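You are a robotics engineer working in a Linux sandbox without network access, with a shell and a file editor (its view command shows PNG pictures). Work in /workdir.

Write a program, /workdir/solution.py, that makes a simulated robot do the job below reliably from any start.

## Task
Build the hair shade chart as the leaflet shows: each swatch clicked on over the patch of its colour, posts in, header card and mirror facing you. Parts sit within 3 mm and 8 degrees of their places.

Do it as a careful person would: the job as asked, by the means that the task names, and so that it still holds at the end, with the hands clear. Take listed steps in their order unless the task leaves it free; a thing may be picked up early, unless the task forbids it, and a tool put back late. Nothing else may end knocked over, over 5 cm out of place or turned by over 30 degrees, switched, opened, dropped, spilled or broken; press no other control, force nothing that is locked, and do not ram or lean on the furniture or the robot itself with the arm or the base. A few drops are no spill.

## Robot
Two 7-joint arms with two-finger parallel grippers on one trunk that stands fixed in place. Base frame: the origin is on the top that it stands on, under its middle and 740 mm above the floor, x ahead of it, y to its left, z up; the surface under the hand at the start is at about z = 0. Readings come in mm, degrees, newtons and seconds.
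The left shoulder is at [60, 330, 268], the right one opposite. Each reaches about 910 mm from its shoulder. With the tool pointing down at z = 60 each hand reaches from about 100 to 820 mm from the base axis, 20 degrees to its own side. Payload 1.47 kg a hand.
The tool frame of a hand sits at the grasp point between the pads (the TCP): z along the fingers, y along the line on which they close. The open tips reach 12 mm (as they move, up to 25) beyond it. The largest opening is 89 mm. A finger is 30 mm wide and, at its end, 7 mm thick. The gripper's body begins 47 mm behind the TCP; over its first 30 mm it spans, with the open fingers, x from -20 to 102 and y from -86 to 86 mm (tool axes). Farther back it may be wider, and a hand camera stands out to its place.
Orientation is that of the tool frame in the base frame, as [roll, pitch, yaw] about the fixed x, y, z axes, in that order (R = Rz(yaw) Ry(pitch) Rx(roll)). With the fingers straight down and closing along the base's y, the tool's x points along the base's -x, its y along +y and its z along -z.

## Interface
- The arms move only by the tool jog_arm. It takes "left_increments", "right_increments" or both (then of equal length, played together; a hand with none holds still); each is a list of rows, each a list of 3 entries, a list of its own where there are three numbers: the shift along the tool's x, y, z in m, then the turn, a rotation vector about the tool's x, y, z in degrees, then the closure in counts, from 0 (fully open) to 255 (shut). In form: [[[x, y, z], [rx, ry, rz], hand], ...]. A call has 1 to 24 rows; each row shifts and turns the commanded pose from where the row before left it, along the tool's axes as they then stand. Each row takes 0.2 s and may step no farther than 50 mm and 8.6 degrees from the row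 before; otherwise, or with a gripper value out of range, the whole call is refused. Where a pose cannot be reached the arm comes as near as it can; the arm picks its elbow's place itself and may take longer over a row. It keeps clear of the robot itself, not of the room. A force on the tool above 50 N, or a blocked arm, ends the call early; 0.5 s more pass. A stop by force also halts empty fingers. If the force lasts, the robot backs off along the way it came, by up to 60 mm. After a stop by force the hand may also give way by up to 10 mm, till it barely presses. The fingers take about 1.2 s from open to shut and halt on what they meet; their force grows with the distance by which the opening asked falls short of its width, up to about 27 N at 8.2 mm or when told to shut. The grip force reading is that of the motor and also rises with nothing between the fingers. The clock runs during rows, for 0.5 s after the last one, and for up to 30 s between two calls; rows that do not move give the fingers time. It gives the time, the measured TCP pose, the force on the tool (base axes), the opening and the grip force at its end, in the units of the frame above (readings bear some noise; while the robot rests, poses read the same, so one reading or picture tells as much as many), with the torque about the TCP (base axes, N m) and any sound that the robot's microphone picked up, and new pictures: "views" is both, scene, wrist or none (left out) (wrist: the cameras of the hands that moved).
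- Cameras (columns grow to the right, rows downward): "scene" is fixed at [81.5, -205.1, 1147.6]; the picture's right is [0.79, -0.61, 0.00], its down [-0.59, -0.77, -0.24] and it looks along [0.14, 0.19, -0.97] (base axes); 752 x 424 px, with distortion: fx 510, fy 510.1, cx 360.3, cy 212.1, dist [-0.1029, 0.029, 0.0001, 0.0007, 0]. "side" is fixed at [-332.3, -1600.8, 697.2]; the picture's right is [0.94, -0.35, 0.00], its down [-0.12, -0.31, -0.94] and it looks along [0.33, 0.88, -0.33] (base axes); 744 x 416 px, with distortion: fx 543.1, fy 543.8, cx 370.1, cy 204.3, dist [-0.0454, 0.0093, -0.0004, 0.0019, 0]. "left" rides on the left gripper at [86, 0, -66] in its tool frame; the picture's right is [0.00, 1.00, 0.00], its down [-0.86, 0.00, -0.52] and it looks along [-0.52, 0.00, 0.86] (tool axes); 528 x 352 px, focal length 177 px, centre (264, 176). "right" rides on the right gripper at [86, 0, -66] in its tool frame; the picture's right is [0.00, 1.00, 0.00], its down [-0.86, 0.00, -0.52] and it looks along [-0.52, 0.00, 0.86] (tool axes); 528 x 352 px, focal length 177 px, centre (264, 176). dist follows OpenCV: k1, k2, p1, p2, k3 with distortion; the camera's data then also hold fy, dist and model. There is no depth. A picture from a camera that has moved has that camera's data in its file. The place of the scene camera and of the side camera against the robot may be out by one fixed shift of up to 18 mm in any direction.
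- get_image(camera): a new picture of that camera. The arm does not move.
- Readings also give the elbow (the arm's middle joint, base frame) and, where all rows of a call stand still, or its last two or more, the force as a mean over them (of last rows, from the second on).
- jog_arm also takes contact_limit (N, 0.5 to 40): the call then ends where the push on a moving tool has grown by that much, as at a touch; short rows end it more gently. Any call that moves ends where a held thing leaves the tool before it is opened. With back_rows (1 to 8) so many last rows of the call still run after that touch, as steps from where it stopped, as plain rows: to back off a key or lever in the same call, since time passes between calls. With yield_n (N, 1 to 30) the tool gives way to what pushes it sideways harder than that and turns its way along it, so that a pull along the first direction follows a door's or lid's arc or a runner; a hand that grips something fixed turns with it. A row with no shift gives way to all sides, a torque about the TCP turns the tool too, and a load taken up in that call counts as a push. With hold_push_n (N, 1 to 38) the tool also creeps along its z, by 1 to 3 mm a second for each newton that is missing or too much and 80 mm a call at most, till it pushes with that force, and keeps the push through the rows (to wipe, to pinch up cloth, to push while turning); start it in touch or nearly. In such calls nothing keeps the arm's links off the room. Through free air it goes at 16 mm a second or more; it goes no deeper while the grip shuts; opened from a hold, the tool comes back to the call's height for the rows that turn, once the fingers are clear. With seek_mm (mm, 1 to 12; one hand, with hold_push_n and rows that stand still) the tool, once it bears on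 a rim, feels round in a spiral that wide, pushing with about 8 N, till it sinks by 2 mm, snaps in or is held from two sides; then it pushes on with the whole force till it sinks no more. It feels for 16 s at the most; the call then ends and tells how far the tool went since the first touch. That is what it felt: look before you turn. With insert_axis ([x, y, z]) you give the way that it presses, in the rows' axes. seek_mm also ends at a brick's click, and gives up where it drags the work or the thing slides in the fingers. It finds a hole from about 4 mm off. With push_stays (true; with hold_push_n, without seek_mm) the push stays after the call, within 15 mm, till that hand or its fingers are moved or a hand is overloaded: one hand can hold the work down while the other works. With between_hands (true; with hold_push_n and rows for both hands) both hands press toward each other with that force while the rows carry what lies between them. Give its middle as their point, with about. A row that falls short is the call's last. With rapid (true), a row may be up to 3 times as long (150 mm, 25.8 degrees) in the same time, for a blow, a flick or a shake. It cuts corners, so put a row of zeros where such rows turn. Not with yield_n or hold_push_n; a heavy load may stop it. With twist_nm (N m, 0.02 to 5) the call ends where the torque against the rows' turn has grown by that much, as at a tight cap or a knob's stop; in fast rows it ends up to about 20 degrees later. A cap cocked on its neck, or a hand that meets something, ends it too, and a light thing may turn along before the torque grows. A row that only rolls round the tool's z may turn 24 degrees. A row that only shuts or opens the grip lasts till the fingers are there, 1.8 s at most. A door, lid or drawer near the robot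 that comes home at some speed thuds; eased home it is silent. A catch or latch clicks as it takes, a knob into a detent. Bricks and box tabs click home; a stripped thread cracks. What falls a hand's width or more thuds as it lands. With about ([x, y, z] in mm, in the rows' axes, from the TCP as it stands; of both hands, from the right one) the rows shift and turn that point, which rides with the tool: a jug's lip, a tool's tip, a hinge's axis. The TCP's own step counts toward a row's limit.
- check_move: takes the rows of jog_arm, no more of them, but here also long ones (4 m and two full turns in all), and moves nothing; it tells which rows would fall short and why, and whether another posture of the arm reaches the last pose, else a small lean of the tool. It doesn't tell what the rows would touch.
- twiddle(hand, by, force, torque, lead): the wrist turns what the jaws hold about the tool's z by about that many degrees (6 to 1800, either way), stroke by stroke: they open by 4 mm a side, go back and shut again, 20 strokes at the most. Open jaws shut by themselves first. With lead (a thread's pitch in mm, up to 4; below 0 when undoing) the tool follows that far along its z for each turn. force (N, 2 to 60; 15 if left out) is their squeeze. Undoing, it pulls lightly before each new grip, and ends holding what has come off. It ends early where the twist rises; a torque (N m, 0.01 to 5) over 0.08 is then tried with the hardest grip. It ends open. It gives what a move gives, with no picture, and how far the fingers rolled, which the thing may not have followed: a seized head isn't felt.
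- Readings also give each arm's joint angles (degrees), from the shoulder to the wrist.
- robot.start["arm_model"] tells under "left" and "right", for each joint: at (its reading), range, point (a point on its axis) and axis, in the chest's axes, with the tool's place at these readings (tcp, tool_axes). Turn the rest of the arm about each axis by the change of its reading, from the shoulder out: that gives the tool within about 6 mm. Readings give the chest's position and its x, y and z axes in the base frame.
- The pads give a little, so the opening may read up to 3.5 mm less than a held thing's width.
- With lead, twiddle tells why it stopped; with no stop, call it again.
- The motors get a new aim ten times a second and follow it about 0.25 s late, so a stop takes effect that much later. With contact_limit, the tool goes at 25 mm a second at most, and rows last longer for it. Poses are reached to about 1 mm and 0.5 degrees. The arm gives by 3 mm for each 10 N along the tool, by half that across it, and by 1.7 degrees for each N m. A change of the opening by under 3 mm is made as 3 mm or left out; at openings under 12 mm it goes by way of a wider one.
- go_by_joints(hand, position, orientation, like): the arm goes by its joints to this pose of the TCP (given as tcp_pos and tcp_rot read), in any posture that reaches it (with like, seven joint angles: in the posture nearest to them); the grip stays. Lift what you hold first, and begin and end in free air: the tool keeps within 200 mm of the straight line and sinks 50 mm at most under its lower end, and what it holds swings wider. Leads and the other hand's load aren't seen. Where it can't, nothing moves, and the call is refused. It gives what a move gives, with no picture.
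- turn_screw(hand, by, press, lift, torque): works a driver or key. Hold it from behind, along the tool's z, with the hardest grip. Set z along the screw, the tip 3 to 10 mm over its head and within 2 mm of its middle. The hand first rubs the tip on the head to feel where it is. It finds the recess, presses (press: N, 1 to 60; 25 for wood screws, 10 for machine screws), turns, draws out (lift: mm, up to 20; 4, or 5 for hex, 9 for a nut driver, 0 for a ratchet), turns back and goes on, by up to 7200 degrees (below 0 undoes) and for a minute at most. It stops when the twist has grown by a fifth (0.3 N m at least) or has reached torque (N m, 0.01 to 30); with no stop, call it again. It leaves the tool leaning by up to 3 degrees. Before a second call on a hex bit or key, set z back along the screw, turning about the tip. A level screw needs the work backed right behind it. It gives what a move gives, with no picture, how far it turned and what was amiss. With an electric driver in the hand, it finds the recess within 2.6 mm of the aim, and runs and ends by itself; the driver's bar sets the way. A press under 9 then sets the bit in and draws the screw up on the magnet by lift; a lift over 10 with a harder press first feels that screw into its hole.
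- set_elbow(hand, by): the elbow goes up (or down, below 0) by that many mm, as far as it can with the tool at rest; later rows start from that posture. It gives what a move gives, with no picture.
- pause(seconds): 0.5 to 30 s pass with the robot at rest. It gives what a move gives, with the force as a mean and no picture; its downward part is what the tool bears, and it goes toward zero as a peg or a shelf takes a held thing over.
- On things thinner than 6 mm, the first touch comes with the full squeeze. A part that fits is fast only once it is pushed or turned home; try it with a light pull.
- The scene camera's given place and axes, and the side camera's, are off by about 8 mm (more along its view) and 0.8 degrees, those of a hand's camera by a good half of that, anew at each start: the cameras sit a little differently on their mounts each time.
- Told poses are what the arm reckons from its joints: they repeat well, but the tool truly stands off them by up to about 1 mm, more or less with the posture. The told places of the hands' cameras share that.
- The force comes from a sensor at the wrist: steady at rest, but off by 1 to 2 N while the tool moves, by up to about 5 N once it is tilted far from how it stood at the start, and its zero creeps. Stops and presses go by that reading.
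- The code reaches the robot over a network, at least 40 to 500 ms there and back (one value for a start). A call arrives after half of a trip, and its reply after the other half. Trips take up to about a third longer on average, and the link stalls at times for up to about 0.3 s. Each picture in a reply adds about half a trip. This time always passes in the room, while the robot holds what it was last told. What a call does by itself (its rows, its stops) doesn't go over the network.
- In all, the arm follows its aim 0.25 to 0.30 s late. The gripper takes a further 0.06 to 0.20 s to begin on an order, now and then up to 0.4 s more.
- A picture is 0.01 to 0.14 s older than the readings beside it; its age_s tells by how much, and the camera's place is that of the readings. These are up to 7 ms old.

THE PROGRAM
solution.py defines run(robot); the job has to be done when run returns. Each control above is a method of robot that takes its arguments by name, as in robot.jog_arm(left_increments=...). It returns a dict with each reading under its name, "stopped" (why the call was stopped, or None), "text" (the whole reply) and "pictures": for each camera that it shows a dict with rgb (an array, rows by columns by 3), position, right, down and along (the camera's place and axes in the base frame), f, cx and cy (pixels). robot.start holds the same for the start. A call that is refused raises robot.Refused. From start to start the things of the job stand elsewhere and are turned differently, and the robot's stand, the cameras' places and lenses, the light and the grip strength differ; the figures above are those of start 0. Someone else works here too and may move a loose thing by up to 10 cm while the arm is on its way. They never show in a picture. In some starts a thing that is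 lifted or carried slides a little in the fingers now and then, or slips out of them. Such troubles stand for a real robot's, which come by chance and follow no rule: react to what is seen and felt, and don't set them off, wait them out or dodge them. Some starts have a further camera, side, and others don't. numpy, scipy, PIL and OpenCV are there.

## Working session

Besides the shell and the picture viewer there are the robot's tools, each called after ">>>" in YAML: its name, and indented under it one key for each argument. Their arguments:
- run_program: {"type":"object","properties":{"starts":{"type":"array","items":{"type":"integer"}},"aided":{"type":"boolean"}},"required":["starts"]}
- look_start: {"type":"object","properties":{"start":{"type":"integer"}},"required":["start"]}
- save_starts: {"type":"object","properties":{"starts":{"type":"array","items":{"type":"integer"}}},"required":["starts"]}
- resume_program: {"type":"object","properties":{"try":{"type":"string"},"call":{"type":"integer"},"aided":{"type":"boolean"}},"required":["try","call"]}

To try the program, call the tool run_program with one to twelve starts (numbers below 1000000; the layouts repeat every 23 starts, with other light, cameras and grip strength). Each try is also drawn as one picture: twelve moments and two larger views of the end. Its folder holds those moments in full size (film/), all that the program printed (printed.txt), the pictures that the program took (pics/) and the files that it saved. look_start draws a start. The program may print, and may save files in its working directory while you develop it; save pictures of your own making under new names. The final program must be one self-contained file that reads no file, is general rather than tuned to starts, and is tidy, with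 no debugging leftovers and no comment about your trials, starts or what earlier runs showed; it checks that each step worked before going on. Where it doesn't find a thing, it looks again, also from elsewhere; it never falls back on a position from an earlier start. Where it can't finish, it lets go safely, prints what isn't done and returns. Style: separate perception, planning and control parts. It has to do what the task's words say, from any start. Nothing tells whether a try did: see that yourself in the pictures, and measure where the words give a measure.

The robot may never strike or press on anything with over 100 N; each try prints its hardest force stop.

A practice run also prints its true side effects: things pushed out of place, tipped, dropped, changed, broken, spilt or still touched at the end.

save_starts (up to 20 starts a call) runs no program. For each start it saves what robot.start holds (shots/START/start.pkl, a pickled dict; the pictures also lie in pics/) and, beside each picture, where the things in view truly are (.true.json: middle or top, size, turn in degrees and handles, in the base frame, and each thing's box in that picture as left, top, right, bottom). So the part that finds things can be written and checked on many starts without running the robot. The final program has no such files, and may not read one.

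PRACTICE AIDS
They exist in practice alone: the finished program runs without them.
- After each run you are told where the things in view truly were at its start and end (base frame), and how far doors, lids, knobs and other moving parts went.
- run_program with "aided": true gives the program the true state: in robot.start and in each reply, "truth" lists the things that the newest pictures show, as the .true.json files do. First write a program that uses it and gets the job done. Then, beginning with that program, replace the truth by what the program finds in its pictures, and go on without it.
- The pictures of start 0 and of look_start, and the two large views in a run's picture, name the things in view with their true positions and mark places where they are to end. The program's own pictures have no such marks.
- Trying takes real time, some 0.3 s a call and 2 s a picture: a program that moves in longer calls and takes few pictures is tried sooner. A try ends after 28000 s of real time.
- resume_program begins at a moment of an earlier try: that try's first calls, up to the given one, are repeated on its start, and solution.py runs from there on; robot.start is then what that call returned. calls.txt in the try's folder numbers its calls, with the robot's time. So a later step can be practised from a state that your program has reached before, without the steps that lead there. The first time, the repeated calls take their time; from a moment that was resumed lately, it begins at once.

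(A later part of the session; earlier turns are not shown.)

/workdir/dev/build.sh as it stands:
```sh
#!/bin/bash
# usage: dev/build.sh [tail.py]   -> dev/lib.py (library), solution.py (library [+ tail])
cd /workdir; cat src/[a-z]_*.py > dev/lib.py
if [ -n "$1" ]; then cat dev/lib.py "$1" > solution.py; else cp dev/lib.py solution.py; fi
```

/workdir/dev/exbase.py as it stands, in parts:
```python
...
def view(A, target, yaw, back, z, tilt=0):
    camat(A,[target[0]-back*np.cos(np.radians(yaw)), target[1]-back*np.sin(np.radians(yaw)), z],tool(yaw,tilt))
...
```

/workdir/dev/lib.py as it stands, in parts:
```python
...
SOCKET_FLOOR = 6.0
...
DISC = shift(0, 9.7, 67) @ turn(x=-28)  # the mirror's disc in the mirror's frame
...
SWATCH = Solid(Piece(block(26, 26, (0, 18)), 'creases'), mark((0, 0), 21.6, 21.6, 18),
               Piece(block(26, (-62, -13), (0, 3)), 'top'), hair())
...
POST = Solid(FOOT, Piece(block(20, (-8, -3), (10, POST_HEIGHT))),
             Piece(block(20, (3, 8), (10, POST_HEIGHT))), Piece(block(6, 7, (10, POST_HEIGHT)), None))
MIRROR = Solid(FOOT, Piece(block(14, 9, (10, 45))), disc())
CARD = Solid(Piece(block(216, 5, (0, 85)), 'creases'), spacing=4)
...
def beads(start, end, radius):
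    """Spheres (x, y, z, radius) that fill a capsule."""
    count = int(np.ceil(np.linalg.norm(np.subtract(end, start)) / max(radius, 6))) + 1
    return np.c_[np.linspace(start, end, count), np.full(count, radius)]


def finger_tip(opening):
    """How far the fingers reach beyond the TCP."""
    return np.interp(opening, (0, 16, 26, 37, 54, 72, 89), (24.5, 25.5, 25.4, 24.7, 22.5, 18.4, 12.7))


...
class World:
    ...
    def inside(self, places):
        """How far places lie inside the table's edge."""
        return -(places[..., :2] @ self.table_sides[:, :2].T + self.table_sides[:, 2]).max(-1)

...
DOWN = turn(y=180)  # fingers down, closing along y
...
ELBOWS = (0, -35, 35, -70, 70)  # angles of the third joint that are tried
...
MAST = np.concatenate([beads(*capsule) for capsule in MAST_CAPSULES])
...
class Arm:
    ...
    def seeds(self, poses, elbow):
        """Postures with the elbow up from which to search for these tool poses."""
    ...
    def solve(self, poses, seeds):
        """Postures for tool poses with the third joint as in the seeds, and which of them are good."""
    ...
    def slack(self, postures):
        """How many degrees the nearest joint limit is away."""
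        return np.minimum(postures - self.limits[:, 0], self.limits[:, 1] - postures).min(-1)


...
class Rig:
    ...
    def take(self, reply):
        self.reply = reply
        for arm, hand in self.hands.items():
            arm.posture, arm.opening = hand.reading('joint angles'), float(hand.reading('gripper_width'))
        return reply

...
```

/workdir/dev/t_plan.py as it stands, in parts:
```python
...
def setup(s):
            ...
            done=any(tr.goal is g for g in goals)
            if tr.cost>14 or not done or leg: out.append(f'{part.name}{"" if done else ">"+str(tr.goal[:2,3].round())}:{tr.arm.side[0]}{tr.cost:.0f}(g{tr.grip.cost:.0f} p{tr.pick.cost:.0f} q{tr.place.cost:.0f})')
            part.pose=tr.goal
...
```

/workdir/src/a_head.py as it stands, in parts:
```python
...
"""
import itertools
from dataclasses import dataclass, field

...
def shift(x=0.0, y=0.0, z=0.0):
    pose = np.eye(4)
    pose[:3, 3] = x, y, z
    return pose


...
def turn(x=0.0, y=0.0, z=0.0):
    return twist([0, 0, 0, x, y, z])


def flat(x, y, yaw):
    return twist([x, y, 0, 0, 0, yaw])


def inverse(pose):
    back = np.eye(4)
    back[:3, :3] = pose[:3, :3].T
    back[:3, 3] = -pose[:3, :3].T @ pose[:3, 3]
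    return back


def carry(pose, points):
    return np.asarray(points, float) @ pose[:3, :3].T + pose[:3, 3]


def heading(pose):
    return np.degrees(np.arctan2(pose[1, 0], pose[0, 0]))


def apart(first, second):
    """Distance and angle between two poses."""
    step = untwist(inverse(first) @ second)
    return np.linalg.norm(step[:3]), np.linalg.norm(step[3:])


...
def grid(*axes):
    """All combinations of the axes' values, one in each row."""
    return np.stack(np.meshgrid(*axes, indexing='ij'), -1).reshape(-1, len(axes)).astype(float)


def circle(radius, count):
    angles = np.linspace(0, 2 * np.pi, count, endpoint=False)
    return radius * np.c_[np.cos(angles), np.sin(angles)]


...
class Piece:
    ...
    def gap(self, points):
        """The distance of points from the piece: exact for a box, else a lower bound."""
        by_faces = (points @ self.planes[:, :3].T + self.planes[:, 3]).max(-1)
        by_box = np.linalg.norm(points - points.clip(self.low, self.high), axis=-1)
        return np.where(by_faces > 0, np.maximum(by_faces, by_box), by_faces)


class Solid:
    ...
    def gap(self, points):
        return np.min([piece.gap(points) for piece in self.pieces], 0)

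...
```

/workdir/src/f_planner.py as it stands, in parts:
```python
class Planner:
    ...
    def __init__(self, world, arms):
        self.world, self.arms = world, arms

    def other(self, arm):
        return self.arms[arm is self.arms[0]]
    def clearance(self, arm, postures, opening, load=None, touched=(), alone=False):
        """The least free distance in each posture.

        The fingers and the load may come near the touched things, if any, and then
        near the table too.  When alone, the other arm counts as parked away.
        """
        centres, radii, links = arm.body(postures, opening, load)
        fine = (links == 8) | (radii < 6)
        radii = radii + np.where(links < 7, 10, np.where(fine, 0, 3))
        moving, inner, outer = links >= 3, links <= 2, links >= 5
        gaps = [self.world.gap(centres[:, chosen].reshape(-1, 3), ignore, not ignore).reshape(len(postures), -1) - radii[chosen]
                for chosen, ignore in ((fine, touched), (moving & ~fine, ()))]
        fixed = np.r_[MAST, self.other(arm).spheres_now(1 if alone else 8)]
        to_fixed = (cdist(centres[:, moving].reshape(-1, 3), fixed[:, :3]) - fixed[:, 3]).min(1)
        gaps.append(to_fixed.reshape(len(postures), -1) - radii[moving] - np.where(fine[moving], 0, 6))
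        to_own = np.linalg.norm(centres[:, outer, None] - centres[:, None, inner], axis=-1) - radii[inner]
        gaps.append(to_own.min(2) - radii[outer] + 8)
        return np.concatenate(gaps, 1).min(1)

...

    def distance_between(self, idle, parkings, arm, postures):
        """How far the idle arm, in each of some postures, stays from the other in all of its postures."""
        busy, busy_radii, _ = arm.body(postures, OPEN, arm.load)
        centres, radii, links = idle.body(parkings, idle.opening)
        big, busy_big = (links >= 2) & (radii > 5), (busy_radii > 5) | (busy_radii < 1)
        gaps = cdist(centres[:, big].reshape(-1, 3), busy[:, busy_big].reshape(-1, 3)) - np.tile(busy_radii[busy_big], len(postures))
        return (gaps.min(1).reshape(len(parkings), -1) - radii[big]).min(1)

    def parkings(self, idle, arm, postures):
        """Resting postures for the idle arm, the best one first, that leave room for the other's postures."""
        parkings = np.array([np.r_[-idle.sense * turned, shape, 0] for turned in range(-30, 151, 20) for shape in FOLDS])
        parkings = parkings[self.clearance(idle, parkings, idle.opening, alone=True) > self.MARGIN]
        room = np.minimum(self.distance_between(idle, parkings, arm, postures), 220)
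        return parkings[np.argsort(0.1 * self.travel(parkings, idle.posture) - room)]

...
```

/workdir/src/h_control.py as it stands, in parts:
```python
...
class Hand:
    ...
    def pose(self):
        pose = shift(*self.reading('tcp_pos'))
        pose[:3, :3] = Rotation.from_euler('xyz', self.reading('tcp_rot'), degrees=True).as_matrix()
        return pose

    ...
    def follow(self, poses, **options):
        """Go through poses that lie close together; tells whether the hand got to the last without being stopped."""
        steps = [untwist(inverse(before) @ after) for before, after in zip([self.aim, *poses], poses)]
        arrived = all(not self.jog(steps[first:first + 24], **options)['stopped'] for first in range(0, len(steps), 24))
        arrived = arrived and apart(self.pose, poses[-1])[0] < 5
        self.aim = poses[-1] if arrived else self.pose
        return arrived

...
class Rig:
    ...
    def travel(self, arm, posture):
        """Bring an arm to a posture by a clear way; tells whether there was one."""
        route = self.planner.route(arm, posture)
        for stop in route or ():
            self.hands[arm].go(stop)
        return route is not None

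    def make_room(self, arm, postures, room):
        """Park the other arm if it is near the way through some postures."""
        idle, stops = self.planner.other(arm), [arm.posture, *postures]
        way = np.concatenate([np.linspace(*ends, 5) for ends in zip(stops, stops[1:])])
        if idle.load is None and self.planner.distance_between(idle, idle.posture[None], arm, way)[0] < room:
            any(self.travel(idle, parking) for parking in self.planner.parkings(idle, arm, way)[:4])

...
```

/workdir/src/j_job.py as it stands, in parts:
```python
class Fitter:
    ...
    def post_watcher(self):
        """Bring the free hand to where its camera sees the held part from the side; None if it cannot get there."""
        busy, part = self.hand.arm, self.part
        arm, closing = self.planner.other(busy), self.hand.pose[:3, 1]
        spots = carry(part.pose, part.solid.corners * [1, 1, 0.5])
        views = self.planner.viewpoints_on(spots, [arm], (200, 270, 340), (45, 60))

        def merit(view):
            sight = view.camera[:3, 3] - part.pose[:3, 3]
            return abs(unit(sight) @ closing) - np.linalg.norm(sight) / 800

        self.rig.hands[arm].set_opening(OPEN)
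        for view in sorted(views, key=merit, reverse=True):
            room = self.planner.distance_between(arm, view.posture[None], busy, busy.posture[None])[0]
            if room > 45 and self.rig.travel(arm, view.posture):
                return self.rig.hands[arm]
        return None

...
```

```bash
cd /workdir; cp -r src dev/src_bak1; python - <<'EOF'
import re
def sub(path, old, new, count=1):
    s=open(path).read(); assert old in s, (path, old); open(path,'w').write(s.replace(old,new,count))
sub('src/a_head.py','import itertools\nfrom dataclasses import dataclass, field','from collections import Counter\nfrom dataclasses import dataclass')
# self-collision margins
sub('src/f_planner.py','''        self.world, self.arms = world, arms
''','''        self.world, self.arms = world, arms
        self.trunk = np.concatenate([MAST] + [beads(arm.foot, arm.foot + [0, 0, 120], 64) for arm in arms])
''')
sub('src/f_planner.py','fixed = np.r_[MAST, self.other','fixed = np.r_[self.trunk, self.other')
sub('src/f_planner.py','np.where(fine[moving], 0, 6))','np.where(links[moving] == 8, 0, 6))')
sub('src/f_planner.py','''    def distance_between(self, idle, parkings, arm, postures):
        """How far the idle arm, in each of some postures, stays from the other in all of its postures."""''','''    def distances_between(self, idle, parkings, arm, postures):
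        """How far the spheres of the idle arm, in each of some postures, stay from the other arm in all of its postures."""''')
sub('src/f_planner.py','''        return (gaps.min(1).reshape(len(parkings), -1) - radii[big]).min(1)''','''        return gaps.min(1).reshape(len(parkings), -1) - radii[big]''')
sub('src/f_planner.py','''        room = np.minimum(self.distance_between(idle, parkings, arm, postures), 220)
        return parkings[np.argsort(0.1 * self.travel(parkings, idle.posture) - room)]''','''        room = np.minimum(self.distances_between(idle, parkings, arm, postures), 220)
        return parkings[np.argsort(0.1 * self.travel(parkings, idle.posture) - room.min(1) - 2 * room.mean(1))]''')
sub('src/h_control.py','self.planner.distance_between(idle, idle.posture[None], arm, way)[0] < room','self.planner.distances_between(idle, idle.posture[None], arm, way).min() < room')
sub('src/j_job.py','self.planner.distance_between(arm, view.posture[None], busy, busy.posture[None])[0]','self.planner.distances_between(arm, view.posture[None], busy, busy.posture[None]).min()')
sub('src/h_control.py','''        arrived = arrived and apart(self.pose, poses[-1])[0] < 5
''','''        arrived = arrived and not any('out of reach' in key for key in self.rig.reply) and apart(self.pose, poses[-1])[0] < 5
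''')
EOF
cat > src/g_grips.py <<'EOF'


# ---- gripping and carrying parts --------------------------------------------

class Grip:
    """A pinch on a part: at the origin of a frame, along its y, with the hand leaning about that line."""

    def __init__(self, frame, width, lean, cost, play=15):
        self.tool = frame @ turn(y=lean) @ DOWN @ shift(z=10 - finger_tip(width))
        self.width, self.way_out = width, frame[:3, 2]
        self.cost = cost + (lean / 12) ** 2
        self.opening, self.release = (max(width + play, 32), max(width + 8, 16)) if width else (0, 0)

    def hover(self, pose, rise=None):
        """The tool backed away from the part; by default until it is above all small things."""
        tip = carry(pose @ self.tool, (0, 0, finger_tip(self.width)))
        way_out = pose[:3, :3] @ self.way_out
        return shift(*way_out * (max(60, (122 - tip[2]) / way_out[2]) if rise is None else rise)) @ pose @ self.tool


def grips(frame, width, leans, cost=0.0, play=15):
    """Pinches with the camera on either side."""
    return [Grip(frame @ turn(z=yaw), width, lean, cost, play) for yaw in (0, 180) for lean in leans]


def lowest_corner(lean):
    """Where the leaning fingers reach lowest, in the frame of their grip."""
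    return carry(turn(y=lean), (15 * np.sign(lean), 0, -10))


def swatch_grips(leans, cost=0.0, play=15):
    """The head is held by its sides, with the fingertips just above its underside."""
    return [grip for lean in leans for grip in grips(shift(z=3 - lowest_corner(lean)[2]) @ turn(z=90), 26, [lean], cost, play)]


LEANS = (0, 15, -15, 28, -28, 40, -40, 52)
GRIPS = {
    SWATCH: swatch_grips(LEANS) + swatch_grips(LEANS[:5], cost=8, play=8),
    POST: grips(shift(z=72), 16, LEANS) + grips(shift(z=72) @ turn(z=90), 20, LEANS, cost=1),
    MIRROR: grips(shift(*DISC[:3, 3]) @ turn(z=90), 58, LEANS) + grips(DISC @ shift(z=10), 8, LEANS, cost=6),
    CARD: [grip for along in (0, -40, 40) for grip in grips(shift(along, 0, 66), 5, LEANS[:5], cost=abs(along) / 5)]}
# The shut fingers on top of a swatch's head, to drag it out of a tight spot or to press it home.
TOUCHES = [Grip(shift(z=18) @ turn(z=yaw) @ shift(*-lowest_corner(lean)), 0, lean, 0)
           for lean in LEANS[:7] for yaw in range(0, 360, 45)]
FEET = [(x, y, 6, 9) for x, y in grid((-8, 8), (-8, 8))]
FILLINGS = {SWATCH: beads((0, 0, 9), (0, -50, 9), 15),
            POST: np.r_[beads((0, 0, 30), (0, 0, 96), 13), FEET],
            MIRROR: np.r_[[(*DISC[:3, 3], 30), (0, 0, 28, 12)], FEET],
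            CARD: np.concatenate([beads((-102, 0, z), (102, 0, z), 8) for z in (6, 42, 79)])}
LIFTS = {SWATCH: 52, POST: 52, MIRROR: 52, CARD: 105}  # how high above its place a part is carried


def load_of(solid, held):
    """Spheres in the tool frame that fill a part which sits in the hand with a pose."""
    return np.c_[carry(held, FILLINGS[solid][:, :3]), FILLINGS[solid][:, 3]]


@dataclass
class Reach:
    """How a hand comes down on a part and lifts it."""
    cost: float
    postures: np.ndarray  # from hovering (first) by the grip to the lifted part (last)


@dataclass
class Transfer:
    cost: float
    arm: Arm
    grip: Grip
    goal: np.ndarray
    pick: Reach
    place: Reach


class Errand:
    """Plans how a part gets to its goal: directly, or by way of a stop where it is gripped anew."""

    EASY = 18.0  # a transfer that costs no more is taken as it is

    def __init__(self, planner, part, failed=()):
        self.planner, self.world, self.part, self.failed = planner, planner.world, part, list(failed)
        self.reaches = {}

    def reach(self, arm, grip, pose, opening):
        key = arm, grip, pose.tobytes(), opening
        if key not in self.reaches:
            self.reaches[key] = self.find_reach(arm, grip, pose, opening)
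        return self.reaches[key]

    def find_reach(self, arm, grip, pose, opening):
        part, board = self.part, self.world.board
        top, bottom = grip.hover(pose), grip.hover(pose, 0)
        tools = np.array([shift(*share * (top - bottom)[:3, 3]) @ bottom for share in (1, 0.7, 0.45, 0.2, 0)]
                         + [shift(z=share * LIFTS[part.solid]) @ bottom for share in (0.5, 1)])
        corners = carry(pose, part.solid.corners)
        touched = [part, board] if corners[:, 2].min() > SOCKET_FLOOR - 2 else [part]
        holders = touched + [thing for thing in self.world.things if thing.solid.gap(carry(inverse(thing.pose), corners)).min() < 4]
        load, best = load_of(part.solid, inverse(grip.tool)) if grip.width else None, None
        for elbow in ELBOWS:
            if best and best.cost <= abs(elbow) / 12:
                break
            postures, good = arm.solve(tools, arm.seeds(tools, elbow))
            if good.all() and np.ptp(postures, axis=0).max() < 60:
                clear = min(self.planner.clearance(arm, postures[:5], opening, None, touched, alone=True).min(),
                            self.planner.clearance(arm, postures[5:], grip.width, load, holders, alone=True).min() + 5)
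                cost = abs(elbow) / 12 + 2 * max(0, 9 - clear) + 0.5 * max(0, 25 - arm.slack(postures).min())
                if clear > 1 and (not best or cost < best.cost):
                    best = Reach(cost, postures)
        return best

    def direct(self, start, goals, choices, limit=np.inf):
        """The cheapest transfer from a pose to one of some goals; None if there is none within a cost."""
        options = [(grip.cost + 6 * self.failed.count((arm, grip)) + np.linalg.norm(start[:3, 3] - arm.foot) / 400, arm, grip)
                   for arm in self.planner.arms for grip in choices]
        best = None
        for cost, arm, grip in sorted(options, key=lambda option: option[0]):
            pick = cost < limit and self.reach(arm, grip, start, grip.opening)
            for goal in goals if pick and cost + pick.cost < limit else ():
                place = self.reach(arm, grip, goal, grip.release)
                total = cost + pick.cost + place.cost if place else np.inf
                if total < limit:
                    best, limit = Transfer(total, arm, grip, goal, pick, place), total
        return best

    def room_around(self, places):
        """The free distance around places on the table, the part itself aside."""
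        points = np.c_[places[:, :2], np.full(len(places), 9)]
        robot = (cdist(points, self.planner.trunk[:, :3]) - self.planner.trunk[:, 3]).min(1)
        return np.min([self.world.gap(points, [self.part], table=False), self.world.inside(points), robot], 0)

    def free_stops(self):
        """Poses of the part with room all round, those near it and near the board first."""
        places = grid(*[np.arange(low, high, 30) for low, high in zip(self.world.outline.min(0), self.world.outline.max(0))])
        room = np.minimum(self.room_around(places), cdist(places, [arm.foot[:2] for arm in self.planner.arms]).min(1) - 150)
        away = cdist(places, [self.part.pose[:2, 3], self.world.board.pose[:2, 3]]).sum(1)
        spots = []
        for index in np.argsort(away - 8 * np.minimum(room, 90)):
            if room[index] > 55 and all(np.linalg.norm(places[index] - spot) > 90 for spot in spots):
                spots.append(places[index])
        return [flat(*spot, heading(self.part.pose) + yaw) @ shift(*-self.part.solid.middle[:2])
                for spot in spots[:8] for yaw in (0, 45, -45, 90, -90, 135, -135, 180)]

    def drag_stops(self):
        """Poses to which a swatch can be dragged in a straight line, the roomiest first."""
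        outline = carry(self.part.pose, grid((-13, 13), np.linspace(-62, 13, 6), [0]))
        room, stops = self.room_around(outline).min(), []
        for step in np.concatenate([circle(length, 16) for length in (30, 55, 80)]):
            rooms = [self.room_around(outline[:, :2] + share * step).min() for share in np.linspace(0.2, 1, 5)]
            if min(rooms) > min(room, 8):
                stops.append((np.linalg.norm(step) / 5 - rooms[-1], shift(*step) @ self.part.pose))
        return [stop for _, stop in sorted(stops, key=lambda stop: stop[0])]

    def plan(self, goals):
        """The next transfer of the part; None if it cannot be brought to any of the goals."""
        solid, start = self.part.solid, self.part.pose
        best = self.direct(start, goals, GRIPS[solid])
        limit = best.cost - 5 if best else np.inf
        detours = [(self.free_stops, GRIPS[solid])] * (solid is not CARD) + [(self.drag_stops, TOUCHES)] * (solid is SWATCH)
        for stops, choices in detours:
            for stop in stops() if limit > self.EASY else ():
                first = self.direct(start, [stop], choices, limit)
                if first and self.direct(stop, goals, GRIPS[solid], self.EASY):
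                    best, limit = first, first.cost - 5
                    if limit < self.EASY:
                        break
        return best
EOF
dev/build.sh; sed -i 's/{tr.arm.side\[0\]}{tr.cost:.0f}/{"" if tr.grip.width else "DRAG"}{tr.arm.side[0]}{tr.cost:.0f}/' dev/t_plan.py; (python dev/t_plan.py 0 1 2 3 4 5 6 7 8 9 10 11 > /tmp/p1.txt &  python dev/t_plan.py 12 13 14 15 16 17 18 19 20 21 22 > /tmp/p2.txt; wait); cat /tmp/p1.txt /tmp/p2.txt
```

```text
0 12 red:r21(g5 p14 q0) 3.4s
1 12  2.0s
2 12  2.5s
3 12 brown>[236. 478.]:DRAGl15(g11 p4 q0) brown:l7(g2 p5 q0) pink:r19(g5 p8 q5) 7.1s
4 12 black>[ 408. -117.]:DRAGr3(g2 p0 q0) black:r1(g0 p0 q0) red>[ 65. 159.]:DRAGr1(g0 p0 q0) red:r1(g0 p0 q0) 5.8s
5 12 red>[590. 346.]:l8(g5 p1 q0) red:l3(g0 p0 q2) orange>[248. 475.]:l11(g5 p2 q4) orange:l16(g5 p10 q0) 10.2s
6 12 silver>[234. 391.]:DRAGr7(g5 p0 q0) silver:r3(g2 p0 q0) 4.5s
7 12 gold>[ 459. -520.]:DRAGr10(g0 p8 q0) gold:r1(g0 p0 q0) 7.0s
8 12 pink>[ 232. -166.]:l3(g2 p0 q0) pink:l1(g0 p0 q0) 3.5s
9 12 red>[217. 380.]:DRAGr3(g2 p0 q0) red:r3(g2 p0 q0) 4.9s
10 12 silver>[267. 282.]:DRAGr1(g0 p0 q0) silver:r2(g0 p0 q0) orange>[348. 469.]:DRAGl7(g0 p4 q2) orange:l2(g2 p0 q0) 7.3s
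11 12 brown>[113. 508.]:DRAGl18(g11 p7 q0) brown:l18(g5 p2 q10) 35.8s
12 12 black>[ 92. -71.]:l3(g2 p0 q0) black:l7(g0 p0 q6) brown>[263. 400.]:l12(g5 p6 q0) brown:r3(g2 p0 q0) silver>[ 71. 531.]:DRAGl21(g11 p7 q3) silver:l7(g5 p1 q0) 9.4s
13 11  2.0s
14 12  2.5s
15 12 silver>[354. 418.]:DRAGl5(g0 p1 q3) silver:l2(g2 p0 q0) 4.4s
16 12  1.8s
17 12 purple>[ 265. -263.]:l36(g19 p15 q0) purple:l3(g2 p0 q0) 5.8s
18 12 mirror:r15(g11 p3 q0) 2.6s
19 12  2.6s
20 12 purple>[  -8. -123.]:DRAGl11(g0 p4 q6) purple:l13(g2 p0 q10) pink:l17(g5 p10 q0) 8.2s
21 12  2.6s
22 12  3.2s
```

```bash
cd /workdir; cat > dev/t_map.py <<'EOF'
from t_plan import *
ims=[]
for s in map(int,sys.argv[1:]):
    f,w,rig=setup(s); im=np.full((560,800,3),255,np.uint8)
    px=lambda p:(np.c_[400-p[:,1]/2,440-p[:,0]/2]).round().astype(np.int32)
    cv2.polylines(im,[px(w.outline)],True,(0,160,0))
    for t in w.things:
        for pc in t.solid.pieces: cv2.polylines(im,[cv2.convexHull(px(carry(t.pose,pc.corners)))],True,(0,0,0))
        cv2.putText(im,t.name[:6],tuple(map(int,px(t.pose[None,:3,3])[0])),0,.4,(200,0,0))
    for c in rig.planner.trunk:
        if c[2]<130: cv2.circle(im,tuple(map(int,px(c[None])[0])),int(c[3]/2),(0,0,200))
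    cv2.putText(im,str(s),(10,30),0,1,(0,0,0)); ims.append(im)
ims+=[ims[0]*0]*(len(ims)%2)
cv2.imwrite('/workdir/v/map.png',np.vstack([np.hstack(ims[i:i+2]) for i in range(0,len(ims),2)]))
EOF
python dev/t_map.py 11 17 12 20
```

```text
(no output)
```

View /workdir/v/map.png

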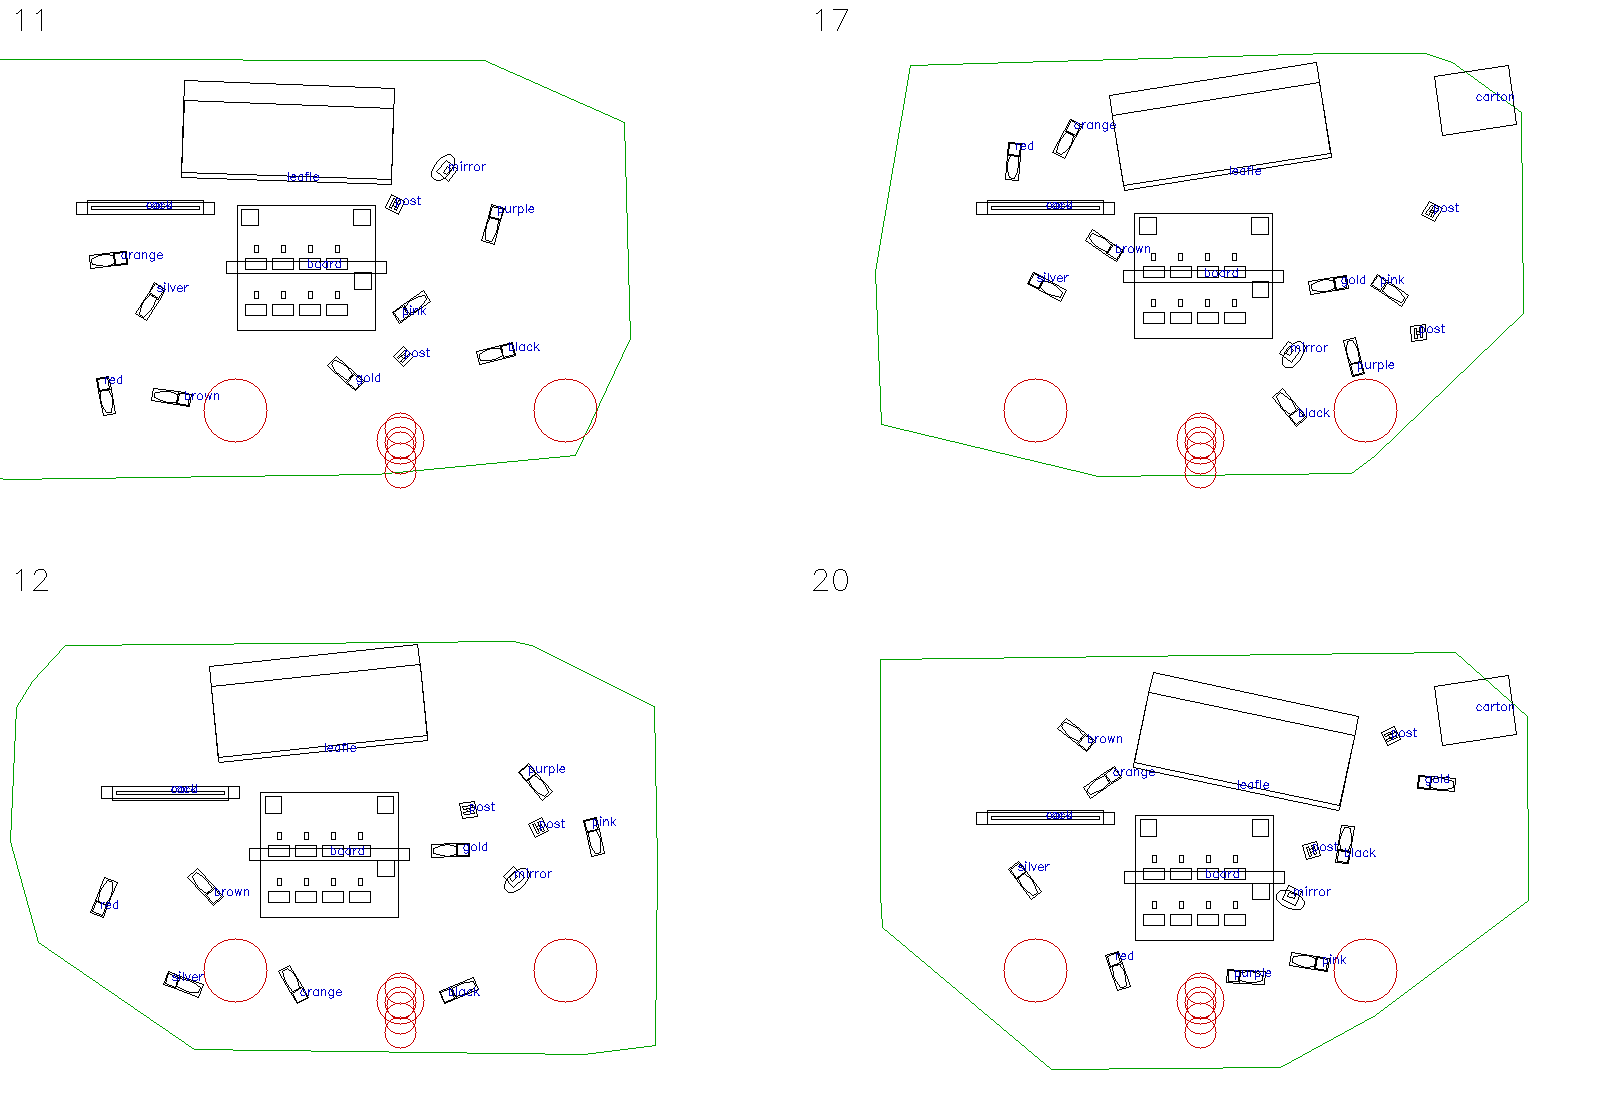

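```bash
cd /workdir; cat > dev/ed.py <<'EOF'
def sub(path, old, new, count=1):
    path='/workdir/src/'+path if '/' not in path else path
    s=open(path).read(); assert old in s, (path, old); open(path,'w').write(s.replace(old,new,count))
def between(path, first, last, new):
    """replace from the text first up to (not including) the text last"""
    path='/workdir/src/'+path if '/' not in path else path
    s=open(path).read(); i=s.index(first); j=len(s) if last is None else s.index(last,i+1); open(path,'w').write(s[:i]+new+s[j:])
EOF
cd dev; python - <<'EOF'
from ed import *
between('g_grips.py','# The shut fingers on top','FEET = ','''PRESSES = touches((0, 0, 18), 0)  # on a swatch's head
DRAGS = PRESSES + touches((0, -36, 13), 4)  # on its head or on its hair
''')
sub('g_grips.py','''

LEANS = (0, 15, -15, 28, -28, 40, -40, 52)
''','''

def touches(spot, cost):
    """The tips of the shut fingers on a spot."""
    return [Grip(shift(*spot) @ turn(z=yaw) @ shift(*-lowest_corner(lean)), 0, lean, cost)
            for lean in LEANS[:7] for yaw in range(0, 360, 45)]


LEANS = (0, 15, -15, 28, -28, 40, -40, 52)
''')
between('g_grips.py','    def plan(self, goals):',None,'''    def detour(self, best, stops, choices, goals=None):
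        """A much cheaper transfer than the best so far, to a stop from where the part is easy to take to its goals, or just to take."""
        limit = best.cost - 5 if best else np.inf
        for stop in stops:
            if limit < self.EASY:
                break
            first = self.direct(self.part.pose, [stop], choices, limit)
            if first and self.direct(stop, goals or [stop], GRIPS[self.part.solid], self.EASY - 4):
                best, limit = first, first.cost - 5
        return best

    def plan(self, goals):
        """The next transfer of the part; None if it cannot be brought to any of the goals."""
        solid = self.part.solid
        best = self.direct(self.part.pose, goals, GRIPS[solid])
        if solid is not CARD:
            best = self.detour(best, self.free_stops(), GRIPS[solid], goals)
        if solid is SWATCH:
            best = self.detour(best, self.drag_stops(), DRAGS)
        return best
''')
EOF
cd ..; dev/build.sh; (python dev/t_plan.py 0 1 2 3 4 5 6 7 8 9 10 11 > /tmp/p1.txt &  python dev/t_plan.py 12 13 14 15 16 17 18 19 20 21 22 > /tmp/p2.txt; wait); cat /tmp/p1.txt /tmp/p2.txt
```

```text
0 12 red:r21(g5 p14 q0) 4.3s
1 12  3.0s
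2 12  3.5s
3 12 brown>[236. 478.]:DRAGl15(g11 p4 q0) brown:l7(g2 p5 q0) pink:r19(g5 p8 q5) 9.7s
4 12 black>[ 408. -117.]:DRAGr3(g2 p0 q0) black:r1(g0 p0 q0) red>[ 65. 159.]:DRAGr1(g0 p0 q0) red:r1(g0 p0 q0) 7.0s
5 12 red>[590. 346.]:l8(g5 p1 q0) red:l3(g0 p0 q2) orange>[269. 435.]:l10(g5 p2 q3) orange:r7(g5 p0 q0) 10.8s
6 12 silver>[234. 391.]:DRAGr7(g5 p0 q0) silver:r3(g2 p0 q0) 6.2s
7 12 gold>[ 459. -520.]:DRAGr5(g4 p0 q0) gold:r1(g0 p0 q0) 7.5s
8 12 pink>[ 232. -166.]:l3(g2 p0 q0) pink:l1(g0 p0 q0) 4.7s
9 12 red>[217. 380.]:DRAGr3(g2 p0 q0) red:r3(g2 p0 q0) 6.1s
10 12 silver>[267. 282.]:DRAGr1(g0 p0 q0) silver:r2(g0 p0 q0) orange>[348. 469.]:DRAGl7(g0 p4 q2) orange:l2(g2 p0 q0) 9.1s
11 12 brown>[139. 490.]:DRAGl17(g9 p7 q0) brown:l19(g5 p3 q10) 33.6s
12 12 black>[ 92. -71.]:l3(g2 p0 q0) black:l7(g0 p0 q6) brown>[263. 400.]:l12(g5 p6 q0) brown:r3(g2 p0 q0) silver>[ 71. 531.]:DRAGl21(g11 p7 q3) silver:l7(g5 p1 q0) 12.7s
13 11  2.8s
14 12  3.4s
15 12 silver>[354. 418.]:DRAGl5(g0 p1 q3) silver:l2(g2 p0 q0) 5.6s
16 12  2.8s
17 12 purple>[ 194. -292.]:DRAGl7(g6 p0 q0) purple:r12(g5 p7 q0) 8.5s
18 12 mirror:r15(g11 p3 q0) 3.6s
19 12  3.5s
20 12 purple>[  -8. -123.]:DRAGl5(g4 p0 q0) purple:l13(g2 p0 q10) pink:l17(g5 p10 q0) 7.8s
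21 12  3.6s
22 12  4.2s
```

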